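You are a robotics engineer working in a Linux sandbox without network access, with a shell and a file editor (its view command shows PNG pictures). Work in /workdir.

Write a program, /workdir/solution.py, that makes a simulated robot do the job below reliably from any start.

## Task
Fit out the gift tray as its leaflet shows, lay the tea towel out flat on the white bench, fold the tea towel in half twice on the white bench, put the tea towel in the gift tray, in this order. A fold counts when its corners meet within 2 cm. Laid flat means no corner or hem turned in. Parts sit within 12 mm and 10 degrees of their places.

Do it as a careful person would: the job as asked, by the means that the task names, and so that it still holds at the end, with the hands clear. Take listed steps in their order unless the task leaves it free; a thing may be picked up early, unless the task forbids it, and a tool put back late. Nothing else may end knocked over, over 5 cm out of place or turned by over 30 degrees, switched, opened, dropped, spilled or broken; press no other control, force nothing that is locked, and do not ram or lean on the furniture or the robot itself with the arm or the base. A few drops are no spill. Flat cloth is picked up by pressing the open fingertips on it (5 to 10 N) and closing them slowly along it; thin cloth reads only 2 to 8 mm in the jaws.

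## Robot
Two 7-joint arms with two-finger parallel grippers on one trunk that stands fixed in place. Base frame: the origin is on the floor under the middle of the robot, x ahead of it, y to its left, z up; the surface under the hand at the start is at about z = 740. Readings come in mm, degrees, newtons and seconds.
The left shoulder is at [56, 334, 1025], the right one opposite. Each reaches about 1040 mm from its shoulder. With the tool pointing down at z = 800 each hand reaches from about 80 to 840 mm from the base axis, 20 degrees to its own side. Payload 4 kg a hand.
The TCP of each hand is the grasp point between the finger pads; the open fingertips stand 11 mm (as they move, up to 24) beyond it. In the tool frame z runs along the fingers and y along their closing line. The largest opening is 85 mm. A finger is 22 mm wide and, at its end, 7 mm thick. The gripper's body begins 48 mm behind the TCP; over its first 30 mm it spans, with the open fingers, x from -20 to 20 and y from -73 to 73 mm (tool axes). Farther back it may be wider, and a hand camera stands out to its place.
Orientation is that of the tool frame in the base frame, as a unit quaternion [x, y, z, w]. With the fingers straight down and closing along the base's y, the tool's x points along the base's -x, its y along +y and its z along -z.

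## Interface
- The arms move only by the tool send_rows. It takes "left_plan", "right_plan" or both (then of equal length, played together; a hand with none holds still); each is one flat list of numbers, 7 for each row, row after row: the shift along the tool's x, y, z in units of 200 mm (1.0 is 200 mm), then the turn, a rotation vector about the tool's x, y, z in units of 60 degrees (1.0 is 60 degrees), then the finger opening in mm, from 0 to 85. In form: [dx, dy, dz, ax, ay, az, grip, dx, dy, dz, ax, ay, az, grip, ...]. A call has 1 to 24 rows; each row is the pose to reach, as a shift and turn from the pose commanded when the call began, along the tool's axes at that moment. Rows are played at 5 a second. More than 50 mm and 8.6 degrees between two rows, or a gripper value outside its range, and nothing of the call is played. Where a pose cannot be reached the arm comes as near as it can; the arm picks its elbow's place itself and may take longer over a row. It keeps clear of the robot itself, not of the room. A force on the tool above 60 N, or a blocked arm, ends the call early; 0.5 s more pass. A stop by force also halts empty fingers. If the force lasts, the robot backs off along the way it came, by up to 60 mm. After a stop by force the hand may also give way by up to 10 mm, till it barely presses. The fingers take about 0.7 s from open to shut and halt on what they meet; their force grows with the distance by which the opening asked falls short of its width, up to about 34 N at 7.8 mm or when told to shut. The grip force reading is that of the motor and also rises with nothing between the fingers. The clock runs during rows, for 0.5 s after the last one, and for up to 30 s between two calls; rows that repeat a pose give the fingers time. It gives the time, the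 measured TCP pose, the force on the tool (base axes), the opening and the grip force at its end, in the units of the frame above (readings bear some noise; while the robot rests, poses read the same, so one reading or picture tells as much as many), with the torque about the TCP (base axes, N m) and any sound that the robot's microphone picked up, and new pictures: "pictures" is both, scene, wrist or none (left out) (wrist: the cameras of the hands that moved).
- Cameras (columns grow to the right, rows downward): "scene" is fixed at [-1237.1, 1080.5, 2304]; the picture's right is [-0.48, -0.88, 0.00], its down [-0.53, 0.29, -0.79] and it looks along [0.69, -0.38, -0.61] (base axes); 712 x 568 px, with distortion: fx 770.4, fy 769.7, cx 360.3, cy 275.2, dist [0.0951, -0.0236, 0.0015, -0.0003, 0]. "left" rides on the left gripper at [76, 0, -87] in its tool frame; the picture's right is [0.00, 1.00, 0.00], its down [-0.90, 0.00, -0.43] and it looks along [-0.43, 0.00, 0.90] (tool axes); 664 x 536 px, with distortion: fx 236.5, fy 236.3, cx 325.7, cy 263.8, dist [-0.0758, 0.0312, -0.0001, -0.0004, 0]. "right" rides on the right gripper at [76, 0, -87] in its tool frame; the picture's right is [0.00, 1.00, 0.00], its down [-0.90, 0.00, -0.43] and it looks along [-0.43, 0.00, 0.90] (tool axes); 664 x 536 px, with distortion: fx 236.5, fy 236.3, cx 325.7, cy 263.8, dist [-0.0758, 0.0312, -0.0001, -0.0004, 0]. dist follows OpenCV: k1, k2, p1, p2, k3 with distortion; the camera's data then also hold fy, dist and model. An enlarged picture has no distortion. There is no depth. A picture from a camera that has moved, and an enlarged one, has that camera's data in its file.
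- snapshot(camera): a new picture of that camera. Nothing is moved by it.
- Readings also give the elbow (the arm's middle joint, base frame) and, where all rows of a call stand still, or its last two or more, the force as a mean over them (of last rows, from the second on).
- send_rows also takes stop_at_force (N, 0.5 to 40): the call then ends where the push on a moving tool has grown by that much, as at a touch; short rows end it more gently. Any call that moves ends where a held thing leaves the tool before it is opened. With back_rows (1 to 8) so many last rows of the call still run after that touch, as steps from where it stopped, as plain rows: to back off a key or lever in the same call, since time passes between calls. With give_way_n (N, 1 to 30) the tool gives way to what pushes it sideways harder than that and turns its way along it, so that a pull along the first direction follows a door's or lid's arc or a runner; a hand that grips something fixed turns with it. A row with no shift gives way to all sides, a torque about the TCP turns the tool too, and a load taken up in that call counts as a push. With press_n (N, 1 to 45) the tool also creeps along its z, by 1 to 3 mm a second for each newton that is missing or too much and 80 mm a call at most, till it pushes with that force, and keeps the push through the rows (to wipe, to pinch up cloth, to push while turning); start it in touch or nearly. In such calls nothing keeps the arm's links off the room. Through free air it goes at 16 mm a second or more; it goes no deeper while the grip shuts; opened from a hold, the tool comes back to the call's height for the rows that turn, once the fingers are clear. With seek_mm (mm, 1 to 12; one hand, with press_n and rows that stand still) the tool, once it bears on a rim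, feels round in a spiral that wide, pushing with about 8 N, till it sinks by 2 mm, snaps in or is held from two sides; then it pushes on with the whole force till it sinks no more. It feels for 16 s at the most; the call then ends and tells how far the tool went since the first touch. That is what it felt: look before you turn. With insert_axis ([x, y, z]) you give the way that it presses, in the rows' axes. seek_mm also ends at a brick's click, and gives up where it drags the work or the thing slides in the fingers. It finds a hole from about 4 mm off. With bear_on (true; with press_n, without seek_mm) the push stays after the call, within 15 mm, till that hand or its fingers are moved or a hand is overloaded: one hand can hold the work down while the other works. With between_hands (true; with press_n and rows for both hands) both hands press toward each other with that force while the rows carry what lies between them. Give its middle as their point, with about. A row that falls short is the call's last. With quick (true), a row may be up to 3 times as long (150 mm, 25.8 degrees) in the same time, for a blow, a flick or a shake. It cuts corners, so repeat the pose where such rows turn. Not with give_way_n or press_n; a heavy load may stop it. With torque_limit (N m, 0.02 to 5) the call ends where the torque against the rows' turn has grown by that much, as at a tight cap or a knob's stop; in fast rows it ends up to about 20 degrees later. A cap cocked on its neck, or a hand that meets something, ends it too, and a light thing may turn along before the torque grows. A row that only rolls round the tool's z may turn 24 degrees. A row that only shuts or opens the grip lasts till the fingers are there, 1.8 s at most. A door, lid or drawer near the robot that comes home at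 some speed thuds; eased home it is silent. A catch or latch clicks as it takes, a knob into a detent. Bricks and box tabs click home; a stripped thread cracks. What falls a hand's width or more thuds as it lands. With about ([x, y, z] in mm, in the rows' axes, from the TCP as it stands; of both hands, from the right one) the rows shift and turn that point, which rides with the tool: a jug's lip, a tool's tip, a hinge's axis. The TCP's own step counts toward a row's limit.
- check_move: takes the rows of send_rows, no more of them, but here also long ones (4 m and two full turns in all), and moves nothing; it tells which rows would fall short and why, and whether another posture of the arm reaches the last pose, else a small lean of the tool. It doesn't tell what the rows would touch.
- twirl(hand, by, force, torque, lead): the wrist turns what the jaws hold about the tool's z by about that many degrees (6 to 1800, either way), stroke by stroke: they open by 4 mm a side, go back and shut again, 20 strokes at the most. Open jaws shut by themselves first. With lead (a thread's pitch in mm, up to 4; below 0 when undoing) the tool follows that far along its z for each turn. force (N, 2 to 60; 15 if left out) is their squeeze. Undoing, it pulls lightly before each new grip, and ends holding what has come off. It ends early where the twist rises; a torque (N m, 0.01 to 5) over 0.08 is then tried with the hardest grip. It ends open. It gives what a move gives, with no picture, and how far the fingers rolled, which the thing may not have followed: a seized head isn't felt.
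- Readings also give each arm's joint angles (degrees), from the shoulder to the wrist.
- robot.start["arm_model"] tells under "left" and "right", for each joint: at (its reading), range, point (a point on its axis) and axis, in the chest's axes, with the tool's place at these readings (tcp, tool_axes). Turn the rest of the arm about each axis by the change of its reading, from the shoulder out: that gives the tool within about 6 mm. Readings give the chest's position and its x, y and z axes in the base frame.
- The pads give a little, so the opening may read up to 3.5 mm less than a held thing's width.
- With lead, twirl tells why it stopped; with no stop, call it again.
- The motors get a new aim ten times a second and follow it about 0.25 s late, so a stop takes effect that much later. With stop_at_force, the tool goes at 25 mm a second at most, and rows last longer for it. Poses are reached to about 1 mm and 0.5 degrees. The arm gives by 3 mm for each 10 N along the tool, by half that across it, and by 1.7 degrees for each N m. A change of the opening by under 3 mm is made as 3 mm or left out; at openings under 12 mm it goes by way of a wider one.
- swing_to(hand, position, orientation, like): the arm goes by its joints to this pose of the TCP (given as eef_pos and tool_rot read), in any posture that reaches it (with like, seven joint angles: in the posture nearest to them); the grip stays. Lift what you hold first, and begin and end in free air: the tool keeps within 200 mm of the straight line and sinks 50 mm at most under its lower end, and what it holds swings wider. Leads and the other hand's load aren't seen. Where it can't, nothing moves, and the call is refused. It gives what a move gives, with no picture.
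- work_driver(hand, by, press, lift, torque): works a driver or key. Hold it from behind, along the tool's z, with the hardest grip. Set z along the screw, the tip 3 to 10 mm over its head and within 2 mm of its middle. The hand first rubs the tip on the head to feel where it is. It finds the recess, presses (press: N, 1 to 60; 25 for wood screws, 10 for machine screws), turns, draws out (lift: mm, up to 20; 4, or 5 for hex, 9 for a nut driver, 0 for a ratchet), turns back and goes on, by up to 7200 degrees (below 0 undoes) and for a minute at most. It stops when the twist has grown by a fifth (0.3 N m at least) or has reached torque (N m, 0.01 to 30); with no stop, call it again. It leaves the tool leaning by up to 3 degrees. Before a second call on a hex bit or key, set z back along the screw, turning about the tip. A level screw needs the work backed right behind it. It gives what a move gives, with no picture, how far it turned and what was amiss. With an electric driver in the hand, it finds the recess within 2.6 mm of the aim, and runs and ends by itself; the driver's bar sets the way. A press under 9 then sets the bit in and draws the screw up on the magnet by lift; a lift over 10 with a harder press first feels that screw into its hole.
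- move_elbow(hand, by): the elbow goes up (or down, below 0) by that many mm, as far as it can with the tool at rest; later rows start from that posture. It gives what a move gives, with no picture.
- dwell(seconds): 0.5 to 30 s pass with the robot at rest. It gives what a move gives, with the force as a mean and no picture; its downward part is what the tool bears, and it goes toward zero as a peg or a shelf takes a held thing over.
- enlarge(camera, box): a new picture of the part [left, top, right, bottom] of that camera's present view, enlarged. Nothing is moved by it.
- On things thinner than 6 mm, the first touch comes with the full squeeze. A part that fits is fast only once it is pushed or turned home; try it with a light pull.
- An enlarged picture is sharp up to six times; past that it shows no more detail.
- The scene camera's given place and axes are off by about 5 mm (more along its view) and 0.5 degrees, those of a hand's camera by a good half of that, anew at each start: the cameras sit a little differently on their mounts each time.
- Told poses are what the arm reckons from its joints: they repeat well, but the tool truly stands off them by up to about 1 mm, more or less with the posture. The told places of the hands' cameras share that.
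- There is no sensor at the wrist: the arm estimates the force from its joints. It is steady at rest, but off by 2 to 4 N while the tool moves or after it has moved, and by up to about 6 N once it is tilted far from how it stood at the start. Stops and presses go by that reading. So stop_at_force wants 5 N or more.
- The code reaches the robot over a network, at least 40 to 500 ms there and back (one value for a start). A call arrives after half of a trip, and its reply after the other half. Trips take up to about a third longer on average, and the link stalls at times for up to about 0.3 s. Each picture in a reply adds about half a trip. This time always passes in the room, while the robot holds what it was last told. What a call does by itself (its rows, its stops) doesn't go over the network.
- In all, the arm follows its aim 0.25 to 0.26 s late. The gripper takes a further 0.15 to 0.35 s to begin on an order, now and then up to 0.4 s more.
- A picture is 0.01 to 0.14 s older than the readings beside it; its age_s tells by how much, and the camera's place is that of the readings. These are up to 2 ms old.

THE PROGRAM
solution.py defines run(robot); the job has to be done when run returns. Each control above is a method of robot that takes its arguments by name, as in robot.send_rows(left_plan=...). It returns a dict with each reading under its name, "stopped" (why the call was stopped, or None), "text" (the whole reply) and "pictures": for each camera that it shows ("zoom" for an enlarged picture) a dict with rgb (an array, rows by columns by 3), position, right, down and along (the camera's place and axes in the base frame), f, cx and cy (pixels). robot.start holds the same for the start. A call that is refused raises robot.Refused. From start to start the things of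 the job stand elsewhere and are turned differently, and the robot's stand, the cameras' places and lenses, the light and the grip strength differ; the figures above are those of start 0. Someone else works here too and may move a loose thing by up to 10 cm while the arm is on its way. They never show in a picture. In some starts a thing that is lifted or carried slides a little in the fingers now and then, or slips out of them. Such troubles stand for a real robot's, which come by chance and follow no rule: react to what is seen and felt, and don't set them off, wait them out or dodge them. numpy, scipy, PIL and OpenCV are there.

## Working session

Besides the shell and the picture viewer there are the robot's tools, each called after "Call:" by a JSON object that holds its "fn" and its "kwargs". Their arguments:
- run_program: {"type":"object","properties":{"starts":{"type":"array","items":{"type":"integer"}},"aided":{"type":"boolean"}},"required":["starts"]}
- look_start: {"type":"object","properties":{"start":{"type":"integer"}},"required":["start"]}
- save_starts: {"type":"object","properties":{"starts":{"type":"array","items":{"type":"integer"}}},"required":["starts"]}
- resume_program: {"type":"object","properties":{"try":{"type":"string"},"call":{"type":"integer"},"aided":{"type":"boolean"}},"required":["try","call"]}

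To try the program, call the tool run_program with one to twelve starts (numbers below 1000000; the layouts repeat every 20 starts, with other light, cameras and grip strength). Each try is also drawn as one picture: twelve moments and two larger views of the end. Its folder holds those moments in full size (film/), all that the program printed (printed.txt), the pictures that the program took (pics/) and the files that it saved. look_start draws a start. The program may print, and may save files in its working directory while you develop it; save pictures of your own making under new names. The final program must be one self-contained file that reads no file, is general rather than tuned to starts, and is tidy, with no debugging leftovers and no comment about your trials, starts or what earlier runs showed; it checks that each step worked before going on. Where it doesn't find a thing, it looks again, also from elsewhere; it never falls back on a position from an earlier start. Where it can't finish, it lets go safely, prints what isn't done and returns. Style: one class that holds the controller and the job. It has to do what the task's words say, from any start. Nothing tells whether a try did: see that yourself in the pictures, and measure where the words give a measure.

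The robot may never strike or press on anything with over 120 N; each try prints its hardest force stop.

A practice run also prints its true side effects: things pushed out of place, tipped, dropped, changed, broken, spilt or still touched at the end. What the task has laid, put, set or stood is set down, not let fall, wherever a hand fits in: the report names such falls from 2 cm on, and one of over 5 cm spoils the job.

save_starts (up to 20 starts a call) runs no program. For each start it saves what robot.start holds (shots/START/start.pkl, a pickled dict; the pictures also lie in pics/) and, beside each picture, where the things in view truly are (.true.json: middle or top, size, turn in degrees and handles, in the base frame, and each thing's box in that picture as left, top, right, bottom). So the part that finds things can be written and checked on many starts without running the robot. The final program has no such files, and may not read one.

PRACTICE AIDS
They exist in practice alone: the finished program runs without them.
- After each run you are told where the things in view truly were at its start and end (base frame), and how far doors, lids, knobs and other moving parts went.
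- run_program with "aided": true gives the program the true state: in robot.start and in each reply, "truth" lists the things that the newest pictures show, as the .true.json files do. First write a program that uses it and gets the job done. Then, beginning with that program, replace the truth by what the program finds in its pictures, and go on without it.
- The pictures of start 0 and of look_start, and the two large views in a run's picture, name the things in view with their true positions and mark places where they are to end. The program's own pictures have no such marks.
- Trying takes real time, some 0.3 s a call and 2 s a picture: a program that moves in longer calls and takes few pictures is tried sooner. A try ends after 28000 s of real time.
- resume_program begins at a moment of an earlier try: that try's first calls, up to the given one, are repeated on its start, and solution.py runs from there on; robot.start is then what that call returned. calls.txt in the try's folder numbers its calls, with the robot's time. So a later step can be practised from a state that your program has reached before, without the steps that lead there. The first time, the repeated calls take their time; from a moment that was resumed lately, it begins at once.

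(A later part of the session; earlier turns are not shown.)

Call:
{"fn": "run_program", "kwargs": {"starts": [61,68,72,73,78,75,76,60,65,69,70,71], "aided": true}}

```text
start 61: the program ran to its end; ended at 1479 s after 595 calls; force stops 0; side effects: gt towel is still touched; picture: runs/056_start61/film.png
truly, at the start (base frame, mm): purple card divider middle [385.0, 515.0, 767.0], turned -90.0 degrees; pink notelet box middle [223.0, 636.0, 766.0], turned 0.0 degrees; blue seal box middle [555.0, 630.0, 766.0], turned -89.0 degrees; yellow peg box middle [328.0, 617.0, 767.0], turned 101.0 degrees; tea towel middle [463.0, 239.0, 758.0], its own corners [[431.0, 316.0, 741.0], [356.0, 193.0, 741.0], [577.0, 201.0, 764.0], [492.0, 347.0, 741.0]], 26% lying open; white bench top [580.0, 180.0, 740.0], turned -90.0 degrees; gift tray top [380.0, -162.0, 744.0], turned -90.0 degrees; gift tray middle [380.0, -130.0, 755.0], turned -90.0 degrees; gift parts board middle [385.0, 560.0, 748.0], turned -90.0 degrees; gift set leaflet middle [674.0, 243.0, 873.0], turned -102.0 degrees
truly, at the end (base frame, mm): purple card divider middle [379.0, -57.0, 765.0], turned -90.0 degrees; pink notelet box middle [456.0, -24.0, 765.0], turned -90.0 degrees; blue seal box middle [362.0, -22.0, 765.0], turned -90.0 degrees; yellow peg box middle [287.0, -22.0, 765.0], turned 90.0 degrees; tea towel middle [377.0, 424.0, 833.0], its own corners [[479.0, 423.0, 753.0], [473.0, 418.0, 751.0], [479.0, 443.0, 776.0], [468.0, 439.0, 756.0]], 8% lying open; white bench top [580.0, 180.0, 740.0], turned -90.0 degrees; gift parts board middle [385.0, 561.0, 748.0], turned -90.0 degrees; gift set leaflet middle [674.0, 243.0, 873.0], turned -102.0 degrees

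start 68: the program ran to its end; ended at 1270 s after 491 calls; force stops 0; side effects: gt towel is still touched; picture: runs/056_start68/film.png
truly, at the start (base frame, mm): purple card divider middle [433.0, 515.0, 767.0], turned -84.0 degrees; pink notelet box middle [325.0, 581.0, 767.0], turned -84.0 degrees; blue seal box middle [523.0, 626.0, 767.0], turned 170.0 degrees; yellow peg box middle [437.0, 592.0, 767.0], turned -84.0 degrees; tea towel middle [479.0, 272.0, 762.0], its own corners [[464.0, 355.0, 741.0], [371.0, 254.0, 741.0], [587.0, 215.0, 750.0], [538.0, 392.0, 741.0]], 29% lying open; white bench top [630.0, 180.0, 740.0], turned -90.0 degrees; gift tray top [430.0, -162.0, 744.0], turned -90.0 degrees; gift set leaflet middle [681.0, 237.0, 873.0], turned -87.0 degrees; gift tray middle [430.0, -130.0, 755.0], turned -90.0 degrees; gift parts board middle [428.0, 559.0, 748.0], turned -84.0 degrees
truly, at the end (base frame, mm): purple card divider middle [430.0, -78.0, 759.0], turned 1.0 degrees; pink notelet box middle [499.0, -22.0, 765.0], turned -91.0 degrees; blue seal box middle [406.0, -20.0, 765.0], turned 90.0 degrees; yellow peg box middle [331.0, -18.0, 765.0], turned -91.0 degrees; tea towel middle [394.0, 253.0, 1008.0], its own corners [[421.0, 477.0, 883.0], [401.0, 54.0, 864.0], [389.0, 73.0, 1158.0], [404.0, 423.0, 1082.0]], 17% lying open; white bench top [630.0, 180.0, 740.0], turned -90.0 degrees; gift tray top [420.0, -158.0, 744.0], turned -91.0 degrees; gift parts board middle [428.0, 559.0, 748.0], turned -84.0 degrees; gift tray middle [421.0, -126.0, 755.0], turned -91.0 degrees

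start 72: the program ran to its end; ended at 1366 s after 630 calls; force stops 0; side effects: gt towel is still touched; picture: runs/056_start72/film.png
truly, at the start (base frame, mm): purple card divider middle [423.0, 514.0, 767.0], turned -91.0 degrees; pink notelet box middle [304.0, 635.0, 767.0], turned -45.0 degrees; blue seal box middle [513.0, 581.0, 767.0], turned -169.0 degrees; yellow peg box middle [414.0, 640.0, 766.0], turned 117.0 degrees; tea towel middle [542.0, 261.0, 760.0], its own corners [[508.0, 332.0, 741.0], [424.0, 210.0, 741.0], [653.0, 229.0, 798.0], [583.0, 386.0, 741.0]], 27% lying open; white bench top [630.0, 180.0, 740.0], turned -90.0 degrees; gift tray top [430.0, -162.0, 744.0], turned -90.0 degrees; gift tray middle [430.0, -130.0, 755.0], turned -90.0 degrees; gift set leaflet middle [712.0, 171.0, 873.0], turned -98.0 degrees; gift parts board middle [424.0, 559.0, 748.0], turned -91.0 degrees
truly, at the end (base frame, mm): purple card divider middle [441.0, -56.0, 765.0], turned 87.0 degrees; pink notelet box middle [512.0, -27.0, 765.0], turned -93.0 degrees; blue seal box middle [419.0, -22.0, 765.0], turned -92.0 degrees; yellow peg box middle [349.0, -18.0, 765.0], turned 87.0 degrees; tea towel middle [502.0, 208.0, 1199.0], its own corners [[441.0, 108.0, 1105.0], [461.0, 139.0, 1142.0], [534.0, 189.0, 1345.0], [524.0, 170.0, 1350.0]], 10% lying open; white bench top [630.0, 180.0, 740.0], turned -90.0 degrees; gift tray top [436.0, -158.0, 744.0], turned -93.0 degrees; gift set leaflet middle [712.0, 171.0, 873.0], turned -98.0 degrees; dispenser leaflet middle [934.0, 180.0, 1533.0], turned -90.0 degrees; gift tray middle [438.0, -126.0, 755.0], turned -93.0 degrees

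start 73: the program ran to its end; ended at 1274 s after 522 calls; force stops 0; side effects: gt towel is still touched; picture: runs/056_start73/film.png
truly, at the start (base frame, mm): purple card divider middle [431.0, 510.0, 767.0], turned -95.0 degrees; pink notelet box middle [331.0, 603.0, 767.0], turned 56.0 degrees; blue seal box middle [547.0, 563.0, 767.0], turned -74.0 degrees; yellow peg box middle [450.0, 586.0, 767.0], turned -95.0 degrees; tea towel middle [495.0, 286.0, 757.0], its own corners [[460.0, 358.0, 741.0], [380.0, 245.0, 741.0], [616.0, 236.0, 741.0], [542.0, 408.0, 742.0]], 30% lying open; white bench top [630.0, 180.0, 740.0], turned -90.0 degrees; gift tray top [430.0, -162.0, 744.0], turned -90.0 degrees; gift set leaflet middle [750.0, 176.0, 873.0], turned -82.0 degrees; gift tray middle [430.0, -130.0, 755.0], turned -90.0 degrees; gift parts board middle [435.0, 555.0, 748.0], turned -95.0 degrees
truly, at the end (base frame, mm): purple card divider middle [427.0, -65.0, 765.0], turned 91.0 degrees; pink notelet box middle [504.0, -31.0, 765.0], turned 90.0 degrees; blue seal box middle [410.0, -32.0, 765.0], turned -91.0 degrees; yellow peg box middle [336.0, -32.0, 765.0], turned -90.0 degrees; tea towel middle [380.0, 248.0, 996.0], its own corners [[399.0, 78.0, 1071.0], [417.0, 428.0, 1097.0], [366.0, 457.0, 857.0], [368.0, 39.0, 851.0]], 17% lying open; white bench top [630.0, 180.0, 740.0], turned -90.0 degrees; gift tray top [429.0, -167.0, 744.0], turned -89.0 degrees; gift parts board middle [435.0, 555.0, 748.0], turned -95.0 degrees; gift tray middle [428.0, -135.0, 755.0], turned -89.0 degrees

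start 78: the program ran to its end; ended at 1452 s after 640 calls; force stops 0; side effects: gt towel is still touched; picture: runs/056_start78/film.png
truly, at the start (base frame, mm): purple card divider middle [420.0, 527.0, 767.0], turned -82.0 degrees; pink notelet box middle [310.0, 588.0, 767.0], turned -82.0 degrees; blue seal box middle [545.0, 638.0, 767.0], turned -62.0 degrees; yellow peg box middle [427.0, 628.0, 767.0], turned -170.0 degrees; tea towel middle [391.0, 265.0, 758.0], its own corners [[370.0, 344.0, 741.0], [276.0, 230.0, 741.0], [494.0, 195.0, 741.0], [436.0, 368.0, 741.0]], 27% lying open; white bench top [580.0, 180.0, 740.0], turned -90.0 degrees; gift tray top [380.0, -162.0, 744.0], turned -90.0 degrees; gift tray middle [380.0, -130.0, 755.0], turned -90.0 degrees; gift set leaflet middle [662.0, 79.0, 873.0], turned -91.0 degrees; gift parts board middle [414.0, 571.0, 748.0], turned -82.0 degrees
truly, at the end (base frame, mm): purple card divider middle [421.0, -200.0, 761.0], turned 0.0 degrees; pink notelet box middle [457.0, -26.0, 765.0], turned -90.0 degrees; blue seal box middle [364.0, -25.0, 765.0], turned -90.0 degrees; yellow peg box middle [289.0, -25.0, 765.0], turned -92.0 degrees; tea towel middle [452.0, 147.0, 1088.0], its own corners [[466.0, 99.0, 1283.0], [460.0, 227.0, 937.0], [398.0, 96.0, 844.0], [522.0, 128.0, 1083.0]], 9% lying open; white bench top [580.0, 180.0, 740.0], turned -90.0 degrees; gift tray top [380.0, -162.0, 744.0], turned -90.0 degrees

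start 75: the program ran to its end; ended at 1051 s after 462 calls; force stops 0; side effects: none; picture: runs/056_start75/film.png
truly, at the start (base frame, mm): purple card divider middle [506.0, 669.0, 767.0], turned -90.0 degrees; pink notelet box middle [375.0, 786.0, 767.0], turned 163.0 degrees; blue seal box middle [608.0, 724.0, 767.0], turned -176.0 degrees; yellow peg box middle [518.0, 746.0, 767.0], turned -90.0 degrees; tea towel middle [489.0, 369.0, 759.0], its own corners [[449.0, 442.0, 741.0], [381.0, 313.0, 741.0], [602.0, 341.0, 787.0], [515.0, 497.0, 741.0]], 26% lying open; gift tray top [480.0, -12.0, 744.0], turned -90.0 degrees; gift tray middle [480.0, 20.0, 755.0], turned -90.0 degrees; gift set leaflet middle [689.0, 400.0, 873.0], turned -101.0 degrees; gift parts board middle [506.0, 714.0, 748.0], turned -90.0 degrees
truly, at the end (base frame, mm): purple card divider middle [506.0, 669.0, 767.0], turned -90.0 degrees; pink notelet box middle [375.0, 787.0, 767.0], turned 163.0 degrees; blue seal box middle [608.0, 724.0, 767.0], turned -176.0 degrees; yellow peg box middle [518.0, 746.0, 767.0], turned -90.0 degrees; tea towel middle [363.0, 347.0, 747.0], its own corners [[291.0, 578.0, 752.0], [313.0, 188.0, 743.0], [472.0, 156.0, 767.0], [477.0, 524.0, 741.0]], 61% lying open; white bench top [680.0, 330.0, 740.0], turned -90.0 degrees; gift tray top [480.0, -12.0, 744.0], turned -90.0 degrees; gift set leaflet middle [714.0, 406.0, 873.0], turned -96.0 degrees

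start 76: the program ran to its end; ended at 958 s after 393 calls; force stops 0; side effects: gt towel is still touched; picture: runs/056_start76/film.png
truly, at the start (base frame, mm): purple card divider middle [435.0, 615.0, 767.0], turned -90.0 degrees; pink notelet box middle [276.0, 703.0, 767.0], turned 21.0 degrees; blue seal box middle [567.0, 671.0, 767.0], turned -117.0 degrees; yellow peg box middle [453.0, 716.0, 767.0], turned 135.0 degrees; tea towel middle [518.0, 319.0, 766.0], its own corners [[494.0, 394.0, 741.0], [421.0, 271.0, 741.0], [613.0, 277.0, 836.0], [558.0, 426.0, 741.0]], 23% lying open; gift tray top [430.0, -62.0, 744.0], turned -90.0 degrees; gift tray middle [430.0, -30.0, 755.0], turned -90.0 degrees; gift set leaflet middle [660.0, 361.0, 873.0], turned -91.0 degrees; gift parts board middle [435.0, 660.0, 748.0], turned -90.0 degrees
truly, at the end (base frame, mm): purple card divider middle [435.0, 615.0, 767.0], turned -90.0 degrees; pink notelet box middle [272.0, 703.0, 767.0], turned 22.0 degrees; blue seal box middle [567.0, 671.0, 767.0], turned -117.0 degrees; yellow peg box middle [453.0, 716.0, 767.0], turned 135.0 degrees; tea towel middle [503.0, 204.0, 1285.0], its own corners [[469.0, 253.0, 1142.0], [512.0, 164.0, 1533.0], [544.0, 144.0, 1302.0], [456.0, 180.0, 1029.0]], 10% lying open; gift tray top [430.0, -62.0, 744.0], turned -90.0 degrees; gift set leaflet middle [660.0, 361.0, 873.0], turned -91.0 degrees; dispenser leaflet middle [934.0, 280.0, 1533.0], turned -90.0 degrees; gift parts board middle [435.0, 660.0, 748.0], turned -90.0 degrees

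start 60: the program ran to its end; ended at 1076 s after 433 calls; force stops 0; side effects: gt towel is still touched; picture: runs/056_start60/film.png
truly, at the start (base frame, mm): purple card divider middle [435.0, 565.0, 767.0], turned -90.0 degrees; pink notelet box middle [294.0, 671.0, 767.0], turned 38.0 degrees; blue seal box middle [546.0, 678.0, 767.0], turned -105.0 degrees; yellow peg box middle [435.0, 655.0, 767.0], turned 71.0 degrees; tea towel middle [421.0, 298.0, 757.0], its own corners [[379.0, 374.0, 741.0], [311.0, 245.0, 741.0], [547.0, 250.0, 741.0], [455.0, 422.0, 741.0]], 27% lying open; white bench top [630.0, 230.0, 740.0], turned -90.0 degrees; gift tray top [430.0, -112.0, 744.0], turned -90.0 degrees; gift tray middle [430.0, -80.0, 755.0], turned -90.0 degrees; gift set leaflet middle [752.0, 215.0, 873.0], turned -77.0 degrees; gift parts board middle [435.0, 610.0, 748.0], turned -90.0 degrees
truly, at the end (base frame, mm): purple card divider middle [435.0, 565.0, 767.0], turned -90.0 degrees; pink notelet box middle [294.0, 671.0, 767.0], turned 38.0 degrees; blue seal box middle [546.0, 678.0, 767.0], turned -105.0 degrees; yellow peg box middle [435.0, 655.0, 767.0], turned 71.0 degrees; tea towel middle [401.0, 317.0, 744.0], its own corners [[256.0, 116.0, 741.0], [282.0, 499.0, 741.0], [547.0, 536.0, 748.0], [514.0, 106.0, 741.0]], 86% lying open; white bench top [630.0, 230.0, 740.0], turned -90.0 degrees; gift tray top [430.0, -112.0, 744.0], turned -90.0 degrees; gift parts board middle [435.0, 610.0, 748.0], turned -90.0 degrees; gift tray middle [430.0, -80.0, 755.0], turned -90.0 degrees

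start 65: the program ran to its end; ended at 1022 s after 381 calls; force stops 0; side effects: gt towel is still touched; picture: runs/056_start65/film.png
truly, at the start (base frame, mm): purple card divider middle [486.0, 558.0, 767.0], turned -89.0 degrees; pink notelet box middle [344.0, 643.0, 767.0], turned -121.0 degrees; blue seal box middle [580.0, 651.0, 767.0], turned -179.0 degrees; yellow peg box middle [497.0, 635.0, 767.0], turned -89.0 degrees; tea towel middle [596.0, 299.0, 759.0], its own corners [[564.0, 374.0, 741.0], [488.0, 252.0, 741.0], [711.0, 248.0, 745.0], [645.0, 415.0, 741.0]], 26% lying open; white bench top [680.0, 230.0, 740.0], turned -90.0 degrees; gift tray top [480.0, -112.0, 744.0], turned -90.0 degrees; gift tray middle [480.0, -80.0, 755.0], turned -90.0 degrees; gift parts board middle [485.0, 603.0, 748.0], turned -89.0 degrees; gift set leaflet middle [805.0, 221.0, 873.0], turned -99.0 degrees
truly, at the end (base frame, mm): purple card divider middle [485.0, 559.0, 767.0], turned -90.0 degrees; pink notelet box middle [347.0, 648.0, 767.0], turned -115.0 degrees; blue seal box middle [580.0, 652.0, 767.0], turned -179.0 degrees; yellow peg box middle [496.0, 636.0, 767.0], turned -90.0 degrees; tea towel middle [574.0, 337.0, 1165.0], its own corners [[603.0, 355.0, 1047.0], [611.0, 364.0, 1058.0], [568.0, 309.0, 1060.0], [578.0, 316.0, 1062.0]], 8% lying open; white bench top [680.0, 230.0, 740.0], turned -90.0 degrees; gift tray top [480.0, -112.0, 744.0], turned -90.0 degrees; gift set leaflet middle [805.0, 221.0, 873.0], turned -99.0 degrees; gift parts board middle [484.0, 604.0, 748.0], turned -90.0 degrees

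start 69: the program ran to its end; ended at 991 s after 445 calls; force stops 0; side effects: gt towel is still touched; picture: runs/056_start69/film.png
truly, at the start (base frame, mm): purple card divider middle [387.0, 651.0, 767.0], turned -92.0 degrees; pink notelet box middle [267.0, 740.0, 767.0], turned 8.0 degrees; blue seal box middle [505.0, 750.0, 767.0], turned -120.0 degrees; yellow peg box middle [366.0, 705.0, 767.0], turned -166.0 degrees; tea towel middle [412.0, 384.0, 754.0], its own corners [[371.0, 464.0, 741.0], [300.0, 344.0, 741.0], [546.0, 329.0, 741.0], [460.0, 511.0, 745.0]], 31% lying open; white bench top [580.0, 330.0, 740.0], turned -90.0 degrees; gift tray top [380.0, -12.0, 744.0], turned -90.0 degrees; gift tray middle [380.0, 20.0, 755.0], turned -90.0 degrees; gift parts board middle [388.0, 696.0, 748.0], turned -92.0 degrees; gift set leaflet middle [658.0, 377.0, 873.0], turned -98.0 degrees
truly, at the end (base frame, mm): purple card divider middle [376.0, 654.0, 767.0], turned -92.0 degrees; pink notelet box middle [257.0, 750.0, 767.0], turned 7.0 degrees; blue seal box middle [494.0, 752.0, 767.0], turned -120.0 degrees; yellow peg box middle [355.0, 709.0, 767.0], turned -166.0 degrees; tea towel middle [280.0, 456.0, 753.0], its own corners [[241.0, 195.0, 741.0], [440.0, 520.0, 746.0], [242.0, 714.0, 812.0], [387.0, 353.0, 741.0]], 41% lying open; white bench top [580.0, 330.0, 740.0], turned -90.0 degrees; gift tray top [380.0, -12.0, 744.0], turned -90.0 degrees; gift parts board middle [377.0, 699.0, 748.0], turned -92.0 degrees; gift tray middle [380.0, 20.0, 755.0], turned -90.0 degrees; gift set leaflet middle [658.0, 377.0, 873.0], turned -98.0 degrees

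start 70: the program ran to its end; ended at 1125 s after 444 calls; force stops 0; side effects: gt towel is still touched; picture: runs/056_start70/film.png
truly, at the start (base frame, mm): purple card divider middle [410.0, 594.0, 767.0], turned -82.0 degrees; pink notelet box middle [257.0, 692.0, 767.0], turned -99.0 degrees; blue seal box middle [546.0, 733.0, 767.0], turned 144.0 degrees; yellow peg box middle [440.0, 702.0, 767.0], turned 73.0 degrees; tea towel middle [505.0, 337.0, 764.0], its own corners [[480.0, 414.0, 741.0], [396.0, 299.0, 741.0], [609.0, 277.0, 808.0], [537.0, 457.0, 754.0]], 23% lying open; white bench top [580.0, 280.0, 740.0], turned -90.0 degrees; gift tray top [380.0, -62.0, 744.0], turned -90.0 degrees; gift tray middle [380.0, -30.0, 755.0], turned -90.0 degrees; gift parts board middle [403.0, 638.0, 748.0], turned -82.0 degrees; gift set leaflet middle [669.0, 288.0, 873.0], turned -78.0 degrees
truly, at the end (base frame, mm): purple card divider middle [422.0, 596.0, 767.0], turned -82.0 degrees; pink notelet box middle [257.0, 693.0, 767.0], turned -98.0 degrees; blue seal box middle [546.0, 733.0, 767.0], turned 144.0 degrees; yellow peg box middle [440.0, 702.0, 767.0], turned 73.0 degrees; tea towel middle [415.0, 410.0, 755.0], its own corners [[524.0, 406.0, 741.0], [499.0, 388.0, 741.0], [479.0, 368.0, 741.0], [437.0, 353.0, 741.0]], 19% lying open; white bench top [580.0, 280.0, 740.0], turned -90.0 degrees; gift tray top [380.0, -62.0, 744.0], turned -90.0 degrees; gift parts board middle [403.0, 638.0, 748.0], turned -82.0 degrees; gift set leaflet middle [669.0, 288.0, 873.0], turned -78.0 degrees; gift tray middle [380.0, -30.0, 755.0], turned -90.0 degrees

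start 71: the program ran to its end; ended at 1002 s after 472 calls; force stops 1, the hardest at 60 N; side effects: gt towel is still touched; picture: runs/056_start71/film.png
truly, at the start (base frame, mm): purple card divider middle [498.0, 581.0, 767.0], turned -87.0 degrees; pink notelet box middle [387.0, 672.0, 767.0], turned -22.0 degrees; blue seal box middle [637.0, 655.0, 767.0], turned -112.0 degrees; yellow peg box middle [510.0, 682.0, 767.0], turned 85.0 degrees; tea towel middle [563.0, 304.0, 755.0], its own corners [[542.0, 392.0, 741.0], [435.0, 291.0, 741.0], [684.0, 249.0, 741.0], [631.0, 422.0, 743.0]], 30% lying open; white bench top [680.0, 230.0, 740.0], turned -90.0 degrees; gift tray top [480.0, -112.0, 744.0], turned -90.0 degrees; gift parts board middle [496.0, 626.0, 748.0], turned -87.0 degrees; gift tray middle [480.0, -80.0, 755.0], turned -90.0 degrees
truly, at the end (base frame, mm): purple card divider middle [494.0, 581.0, 767.0], turned -87.0 degrees; pink notelet box middle [387.0, 672.0, 767.0], turned -22.0 degrees; blue seal box middle [637.0, 655.0, 767.0], turned -112.0 degrees; yellow peg box middle [510.0, 682.0, 767.0], turned 85.0 degrees; tea towel middle [454.0, 274.0, 743.0], its own corners [[615.0, 372.0, 746.0], [610.0, 378.0, 741.0], [295.0, 381.0, 745.0], [300.0, 373.0, 745.0]], 51% lying open; white bench top [680.0, 230.0, 740.0], turned -90.0 degrees; gift tray top [480.0, -112.0, 744.0], turned -90.0 degrees; gift set leaflet middle [805.0, 111.0, 873.0], turned -87.0 degrees; gift tray middle [480.0, -80.0, 755.0], turned -90.0 degrees
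```

```bash
cd /workdir; for s in 61 68 72 73 78 75 76 60 65 69 70 71; do echo "== $s"; sed -n '/^END/,$p' runs/056_start$s/log.txt | grep -E '^(FLAT|FOLD|RELAID|STOWED)|GRIP|hang w|TRIAL|!!|ROOM' | cut -c1-190; done
```

```text
== 61
FLAT t902 foot [ 21.  344.1] 0.99 middle err [[-20,0],[17,1]]
FOLD1 t944 [315,216] true [-3,2] [-4,5]
#405 TRIAL seen 28 upper 277 lower 277 BOTH w4.5 [-4,3] [-4,5]
FOLD2 #416 t992 worst 10 stack [[-3,10],[0,12],[1,4]] z [1,2,3,5] top 27 size [216,167] quarter [6,0,161,216]
#420 GRIP (26, 1, 7, 8) z 1.5 2.0 w 3.6 3.9 [[-3,9],[0,12],[0,3]] moved [-3,9]
      hang w 2.1 2.7 [[-3,4,-3],[5,7,-2],[-3,11,6]] length 154
RELAID brush1 #429 t1030 worst 7 stack [[-2,7],[5,8],[1,3]] z [1,2,3,6] top 19 size [217,165] quarter [4,1,162,216]
#435 GRIP (40, 1, 7, 8) z -0.5 0.7 w 11.7 4.8 [[-1,8],[5,9],[0,3]] moved [13,-5]
STOWED brush0 t1064 worst 179 stack [[-140,50],[-158,50],[5,-15]] [[97,64,1],[-43,114,51],[-61,114,43],[102,49,3]] 809.0
FLAT t1361 foot [ 21.  342.1] 0.98 middle err [[-18,-3],[16,3]]
FOLD1 t1404 [315,218] true [5,6] [2,8]
#576 TRIAL seen 48 upper 251 lower 272 BOTH w4.5 [5,5] [-16,-4]
FOLD2 #587 t1454 worst 24 stack [[4,9],[-4,12],[7,-9]] z [1,1,11,16] top 21 size [218,167] quarter [17,3,153,217]
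#591 GRIP (34, 0, 7, 8) z -0.2 1.6 w 6.0 3.3 [[4,8],[-5,10],[4,-10]] moved [2,-16]
== 68
FLAT t863 foot [ -5.  363.5] 0.99 middle err [[-19,0],[19,3]]
FOLD1 t908 [315,216] true [-3,11] [-5,9]
#368 TRIAL seen 47 upper 257 lower 266 BOTH w4.4 [-2,10] [-11,6]
FOLD2 #378 t953 worst 16 stack [[6,7],[5,9],[5,-6]] z [1,1,2,8] top 27 size [214,165] quarter [13,4,153,214]
#382 GRIP (26, 1, 7, 8) z 2.0 2.2 w 4.4 6.5 [[6,6],[5,8],[6,-8]] moved [2,1]
      hang w 4.1 2.0 [[7,6,6],[7,9,5],[10,12,35]] length 146
RELAID brush0 #391 t991 worst 24 stack [[7,1],[7,3],[10,-21]] z [1,3,4,7] top 22 size [216,163] quarter [21,3,144,216]
#397 GRIP (30, 1, 7, 16) z 0.6 1.7 w 5.6 8.0 [[7,0],[6,3],[7,-31]] moved [11,-7]
STOWED brush1 t1026 worst 57 stack [[4,-1],[4,-1],[1,-56]] [[100,49,27],[104,48,29],[104,48,31],[101,-7,16]] 780.0
== 72
FLAT t1167 foot [ 15.  357.5] 0.99 middle err [[-15,6],[18,-2]]
FOLD1 t1207 [319,216] true [12,20] [3,-4]
#565 TRIAL seen 51 upper 245 lower 257 BOTH w5.9 [15,16] [3,-2]
FOLD2 #575 t1247 worst 29 stack [[18,23],[8,4],[20,0]] z [1,1,19,21] top 25 size [226,165] quarter [23,1,141,221]
#579 GRIP (40, 1, 7, 8) z 0.6 1.5 w 11.5 5.9 [[18,24],[9,5],[20,-1]] moved [2,1]
      hang w 10.8 3.6 [[-5,-20,-14],[-15,21,-14],[30,51,26]] length 131
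RELAID brush1 #588 t1280 worst 93 stack [[-19,-3],[-43,29],[28,-30]] z [7,2,22,5] top 35 size [229,201] quarter [29,0,139,233]
#588 t1280 !! worn
== 73
FLAT t900 foot [-13.  440.7] 1.0 middle err [[-18,-2],[17,-1]]
FOLD1 t936 [321,215] true [16,4] [18,17]
#397 TRIAL seen 51 upper 259 lower 267 BOTH w4.1 [19,5] [11,10]
FOLD2 #407 t984 worst 28 stack [[-3,28],[-11,26],[-9,22]] z [2,1,8,8] top 17 size [219,164] quarter [6,2,160,219]
#411 GRIP (40, 1, 7, 8) z 0.8 0.8 w 4.3 11.3 [[-4,28],[-12,26],[-5,15]] moved [2,6]
      hang w 4.1 10.3 [[3,8,-18],[-5,23,-10],[-4,22,5]] length 125
RELAID brush0 #420 t1015 worst 22 stack [[0,22],[-8,19],[-5,5]] z [1,1,10,8] top 21 size [218,169] quarter [16,5,155,216]
#426 GRIP (26, 1, 7, 8) z 2.4 2.2 w 6.5 6.0 [[0,23],[-8,20],[-2,2]] moved [1,0]
STOWED brush0 t1051 worst 169 stack [[-146,42],[-145,24],[-11,-1]] [[104,46,2],[-42,88,77],[-41,70,71],[93,45,4]] 821.0
== 78
#539 t1195 !! the tea towel was lost on the way
== 75
#94 t223 !! the tea towel lies out of reach
      MAKE ROOM [ 20. 258.]
#218 t527 !! the tea towel was lost on the way
#290 t678 !! the tea towel lies out of reach
#388 t875 !! the tea towel lies out of reach
== 76
#96 t237 !! the tea towel lies out of reach
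#174 t427 !! the tea towel lies out of reach
FLAT t730 foot [  2.  326.2] 0.99 middle err [[-20,-1],[18,-1]]
FOLD1 t790 [326,217] true [18,-18] [18,7]
#326 TRIAL seen 39 upper 265 lower 270 BOTH w10.4 [24,-14] [19,5]
#333 TRIAL seen 62 upper 238 lower 237 BOTH w4.4 [20,-10] [22,3]
FOLD2 #343 t843 worst 37 stack [[-9,34],[5,0],[7,13]] z [5,1,6,6] top 19 size [221,176] quarter [18,0,161,220]
#347 GRIP (30, 1, 7, 16) z 0.6 1.2 w 2.4 4.4 [[-9,33],[5,-1],[13,-4]] moved [4,0]
      hang w 2.4 3.6 [[-55,-56,-13],[-50,-37,-13],[29,14,17]] length 143
#356 t873 !! far from folded
== 60
FLAT t617 foot [-21.  453.9] 1.0 middle err [[-17,-2],[21,-2]]
FOLD1 t659 [314,216] true [2,7] [-1,9]
#273 TRIAL seen 32 upper 270 lower 279 BOTH w3.2 [5,6] [-4,5]
#283 t702 !! far from folded
== 65
FLAT t716 foot [ 14.  401.4] 0.99 middle err [[-19,-2],[19,0]]
FOLD1 t759 [314,216] true [6,6] [7,6]
#291 TRIAL seen 42 upper 259 lower 271 BOTH w4.0 [11,3] [-1,2]
FOLD2 #301 t804 worst 17 stack [[10,7],[-5,10],[-4,8]] z [1,3,12,13] top 25 size [224,162] quarter [3,1,160,225]
#305 GRIP (34, 0, 7, 8) z -0.1 0.9 w 7.2 6.0 [[10,8],[-6,10],[-1,0]] moved [3,-14]
      hang w 4.8 2.8 [[9,14,-2],[-13,31,3],[-6,31,21]] length 141
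RELAID brush1 #314 t843 worst 21 stack [[5,9],[-14,7],[-6,-6]] z [1,2,11,12] top 27 size [224,162] quarter [16,-3,140,238]
#318 GRIP (26, 1, 7, 8) z 1.3 1.9 w 4.0 3.2 [[6,8],[-14,7],[-5,-6]] moved [5,-4]
      hang w 4.0 3.2 [[8,14,-2],[-7,29,1],[-3,30,22]] length 140
RELAID brush0 #327 t875 worst 19 stack [[5,8],[-8,9],[0,-9]] z [1,2,11,12] top 20 size [220,163] quarter [17,3,148,218]
#331 GRIP (34, 0, 7, 8) z -0.2 1.1 w 6.0 5.5 [[6,6],[-10,6],[0,-20]] moved [8,-15]
      hang w 4.8 2.0 [[14,19,9],[-12,34,11],[7,34,43]] length 153
RELAID brush0 #340 t914 worst 35 stack [[11,-4],[-11,-4],[7,-33]] z [1,2,10,11] top 22 size [219,171] quarter [32,1,137,219]
#344 GRIP (30, 1, 7, 16) z 0.2 0.9 w 6.0 6.5 [[11,-5],[-12,-2],[3,-30]] moved [8,-5]
#345 t930 !! the tea towel was lost on the way
== 69
#80 t179 !! the tea towel lies out of reach
#146 t323 !! the tea towel lies out of reach
#226 t505 !! the tea towel lies out of reach
#311 t688 !! the tea towel lies out of reach
#372 t827 !! the tea towel lies out of reach
== 70
#77 t181 !! the tea towel lies out of reach
FLAT t436 foot [-21.  425.9] 0.99 middle err [[-19,2],[19,0]]
FOLD1 t502 [314,216] true [-2,13] [-4,6]
#208 TRIAL seen 51 upper 251 lower 262 BOTH w4.9 [-2,12] [-13,4]
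FOLD2 #218 t540 worst 19 stack [[8,5],[5,9],[9,-10]] z [1,4,6,9] top 16 size [215,164] quarter [15,3,150,215]
#222 GRIP (26, 1, 7, 8) z 1.9 1.8 w 4.3 7.5 [[8,5],[6,9],[10,-11]] moved [1,-3]
      hang w 4.3 3.5 [[10,2,3],[11,13,5],[16,19,32]] length 149
RELAID brush0 #231 t576 worst 28 stack [[11,0],[12,3],[19,-20]] z [1,3,5,7] top 18 size [218,164] quarter [19,1,146,219]
#235 GRIP (30, 1, 18, 8) z 5.9 6.2 w 7.5 4.3 [[11,0],[13,3],[20,-25]] moved [-1,11]
      hang w 3.2 4.1 [[11,6,3],[12,19,5],[25,24,40]] length 156
RELAID brush0 #244 t610 worst 46 stack [[12,-1],[13,-1],[24,-39]] z [1,3,8,7] top 24 size [219,166] quarter [32,1,138,226]
#248 GRIP (40, 1, 7, 8) z 0.4 2.7 w 10.4 4.1 [[12,0],[13,0],[22,-38]] moved [6,1]
      hang w 10.4 3.2 [[-26,2,-2],[-28,13,-2],[23,71,37]] length 145
#257 t641 !! far from folded
FLAT t972 foot [-21.  425.9] 0.98 middle err [[-19,0],[16,0]]
FOLD1 t1035 [313,214] true [-2,1] [-1,-5]
#416 TRIAL seen 42 upper 259 lower 272 BOTH w4.1 [-2,1] [-15,-13]
FOLD2 #426 t1076 worst 26 stack [[2,4],[1,3],[15,-18]] z [1,2,7,14] top 27 size [222,162] quarter [18,1,143,223]
#430 GRIP (30, 1, 7, 16) z 0.8 0.9 w 4.3 6.4 [[3,4],[1,3],[15,-18]] moved [6,-4]
#431 t1088 !! the tea towel was lost on the way
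== 71
FLAT t314 foot [ -5.  429.5] 0.98 middle err [[-20,3],[17,2]]
FOLD1 t354 [318,216] true [5,5] [5,11]
#164 TRIAL seen 35 upper 275 lower 276 BOTH w4.0 [5,5] [4,11]
FOLD2 #174 t391 worst 11 stack [[7,5],[3,8],[1,4]] z [1,2,6,12] top 13 size [219,163] quarter [3,0,161,216]
#178 GRIP (30, 1, 7, 16) z 0.7 1.7 w 8.8 5.6 [[7,6],[4,8],[2,5]] moved [5,-4]
#179 t403 !! the tea towel was lost on the way
#257 t533 !! opposite corners of the tea towel weren't found
#310 t623 !! opposite corners of the tea towel weren't found
FLAT t970 foot [ -5.  429.5] 0.99 middle err [[-20,-1],[19,2]]
```

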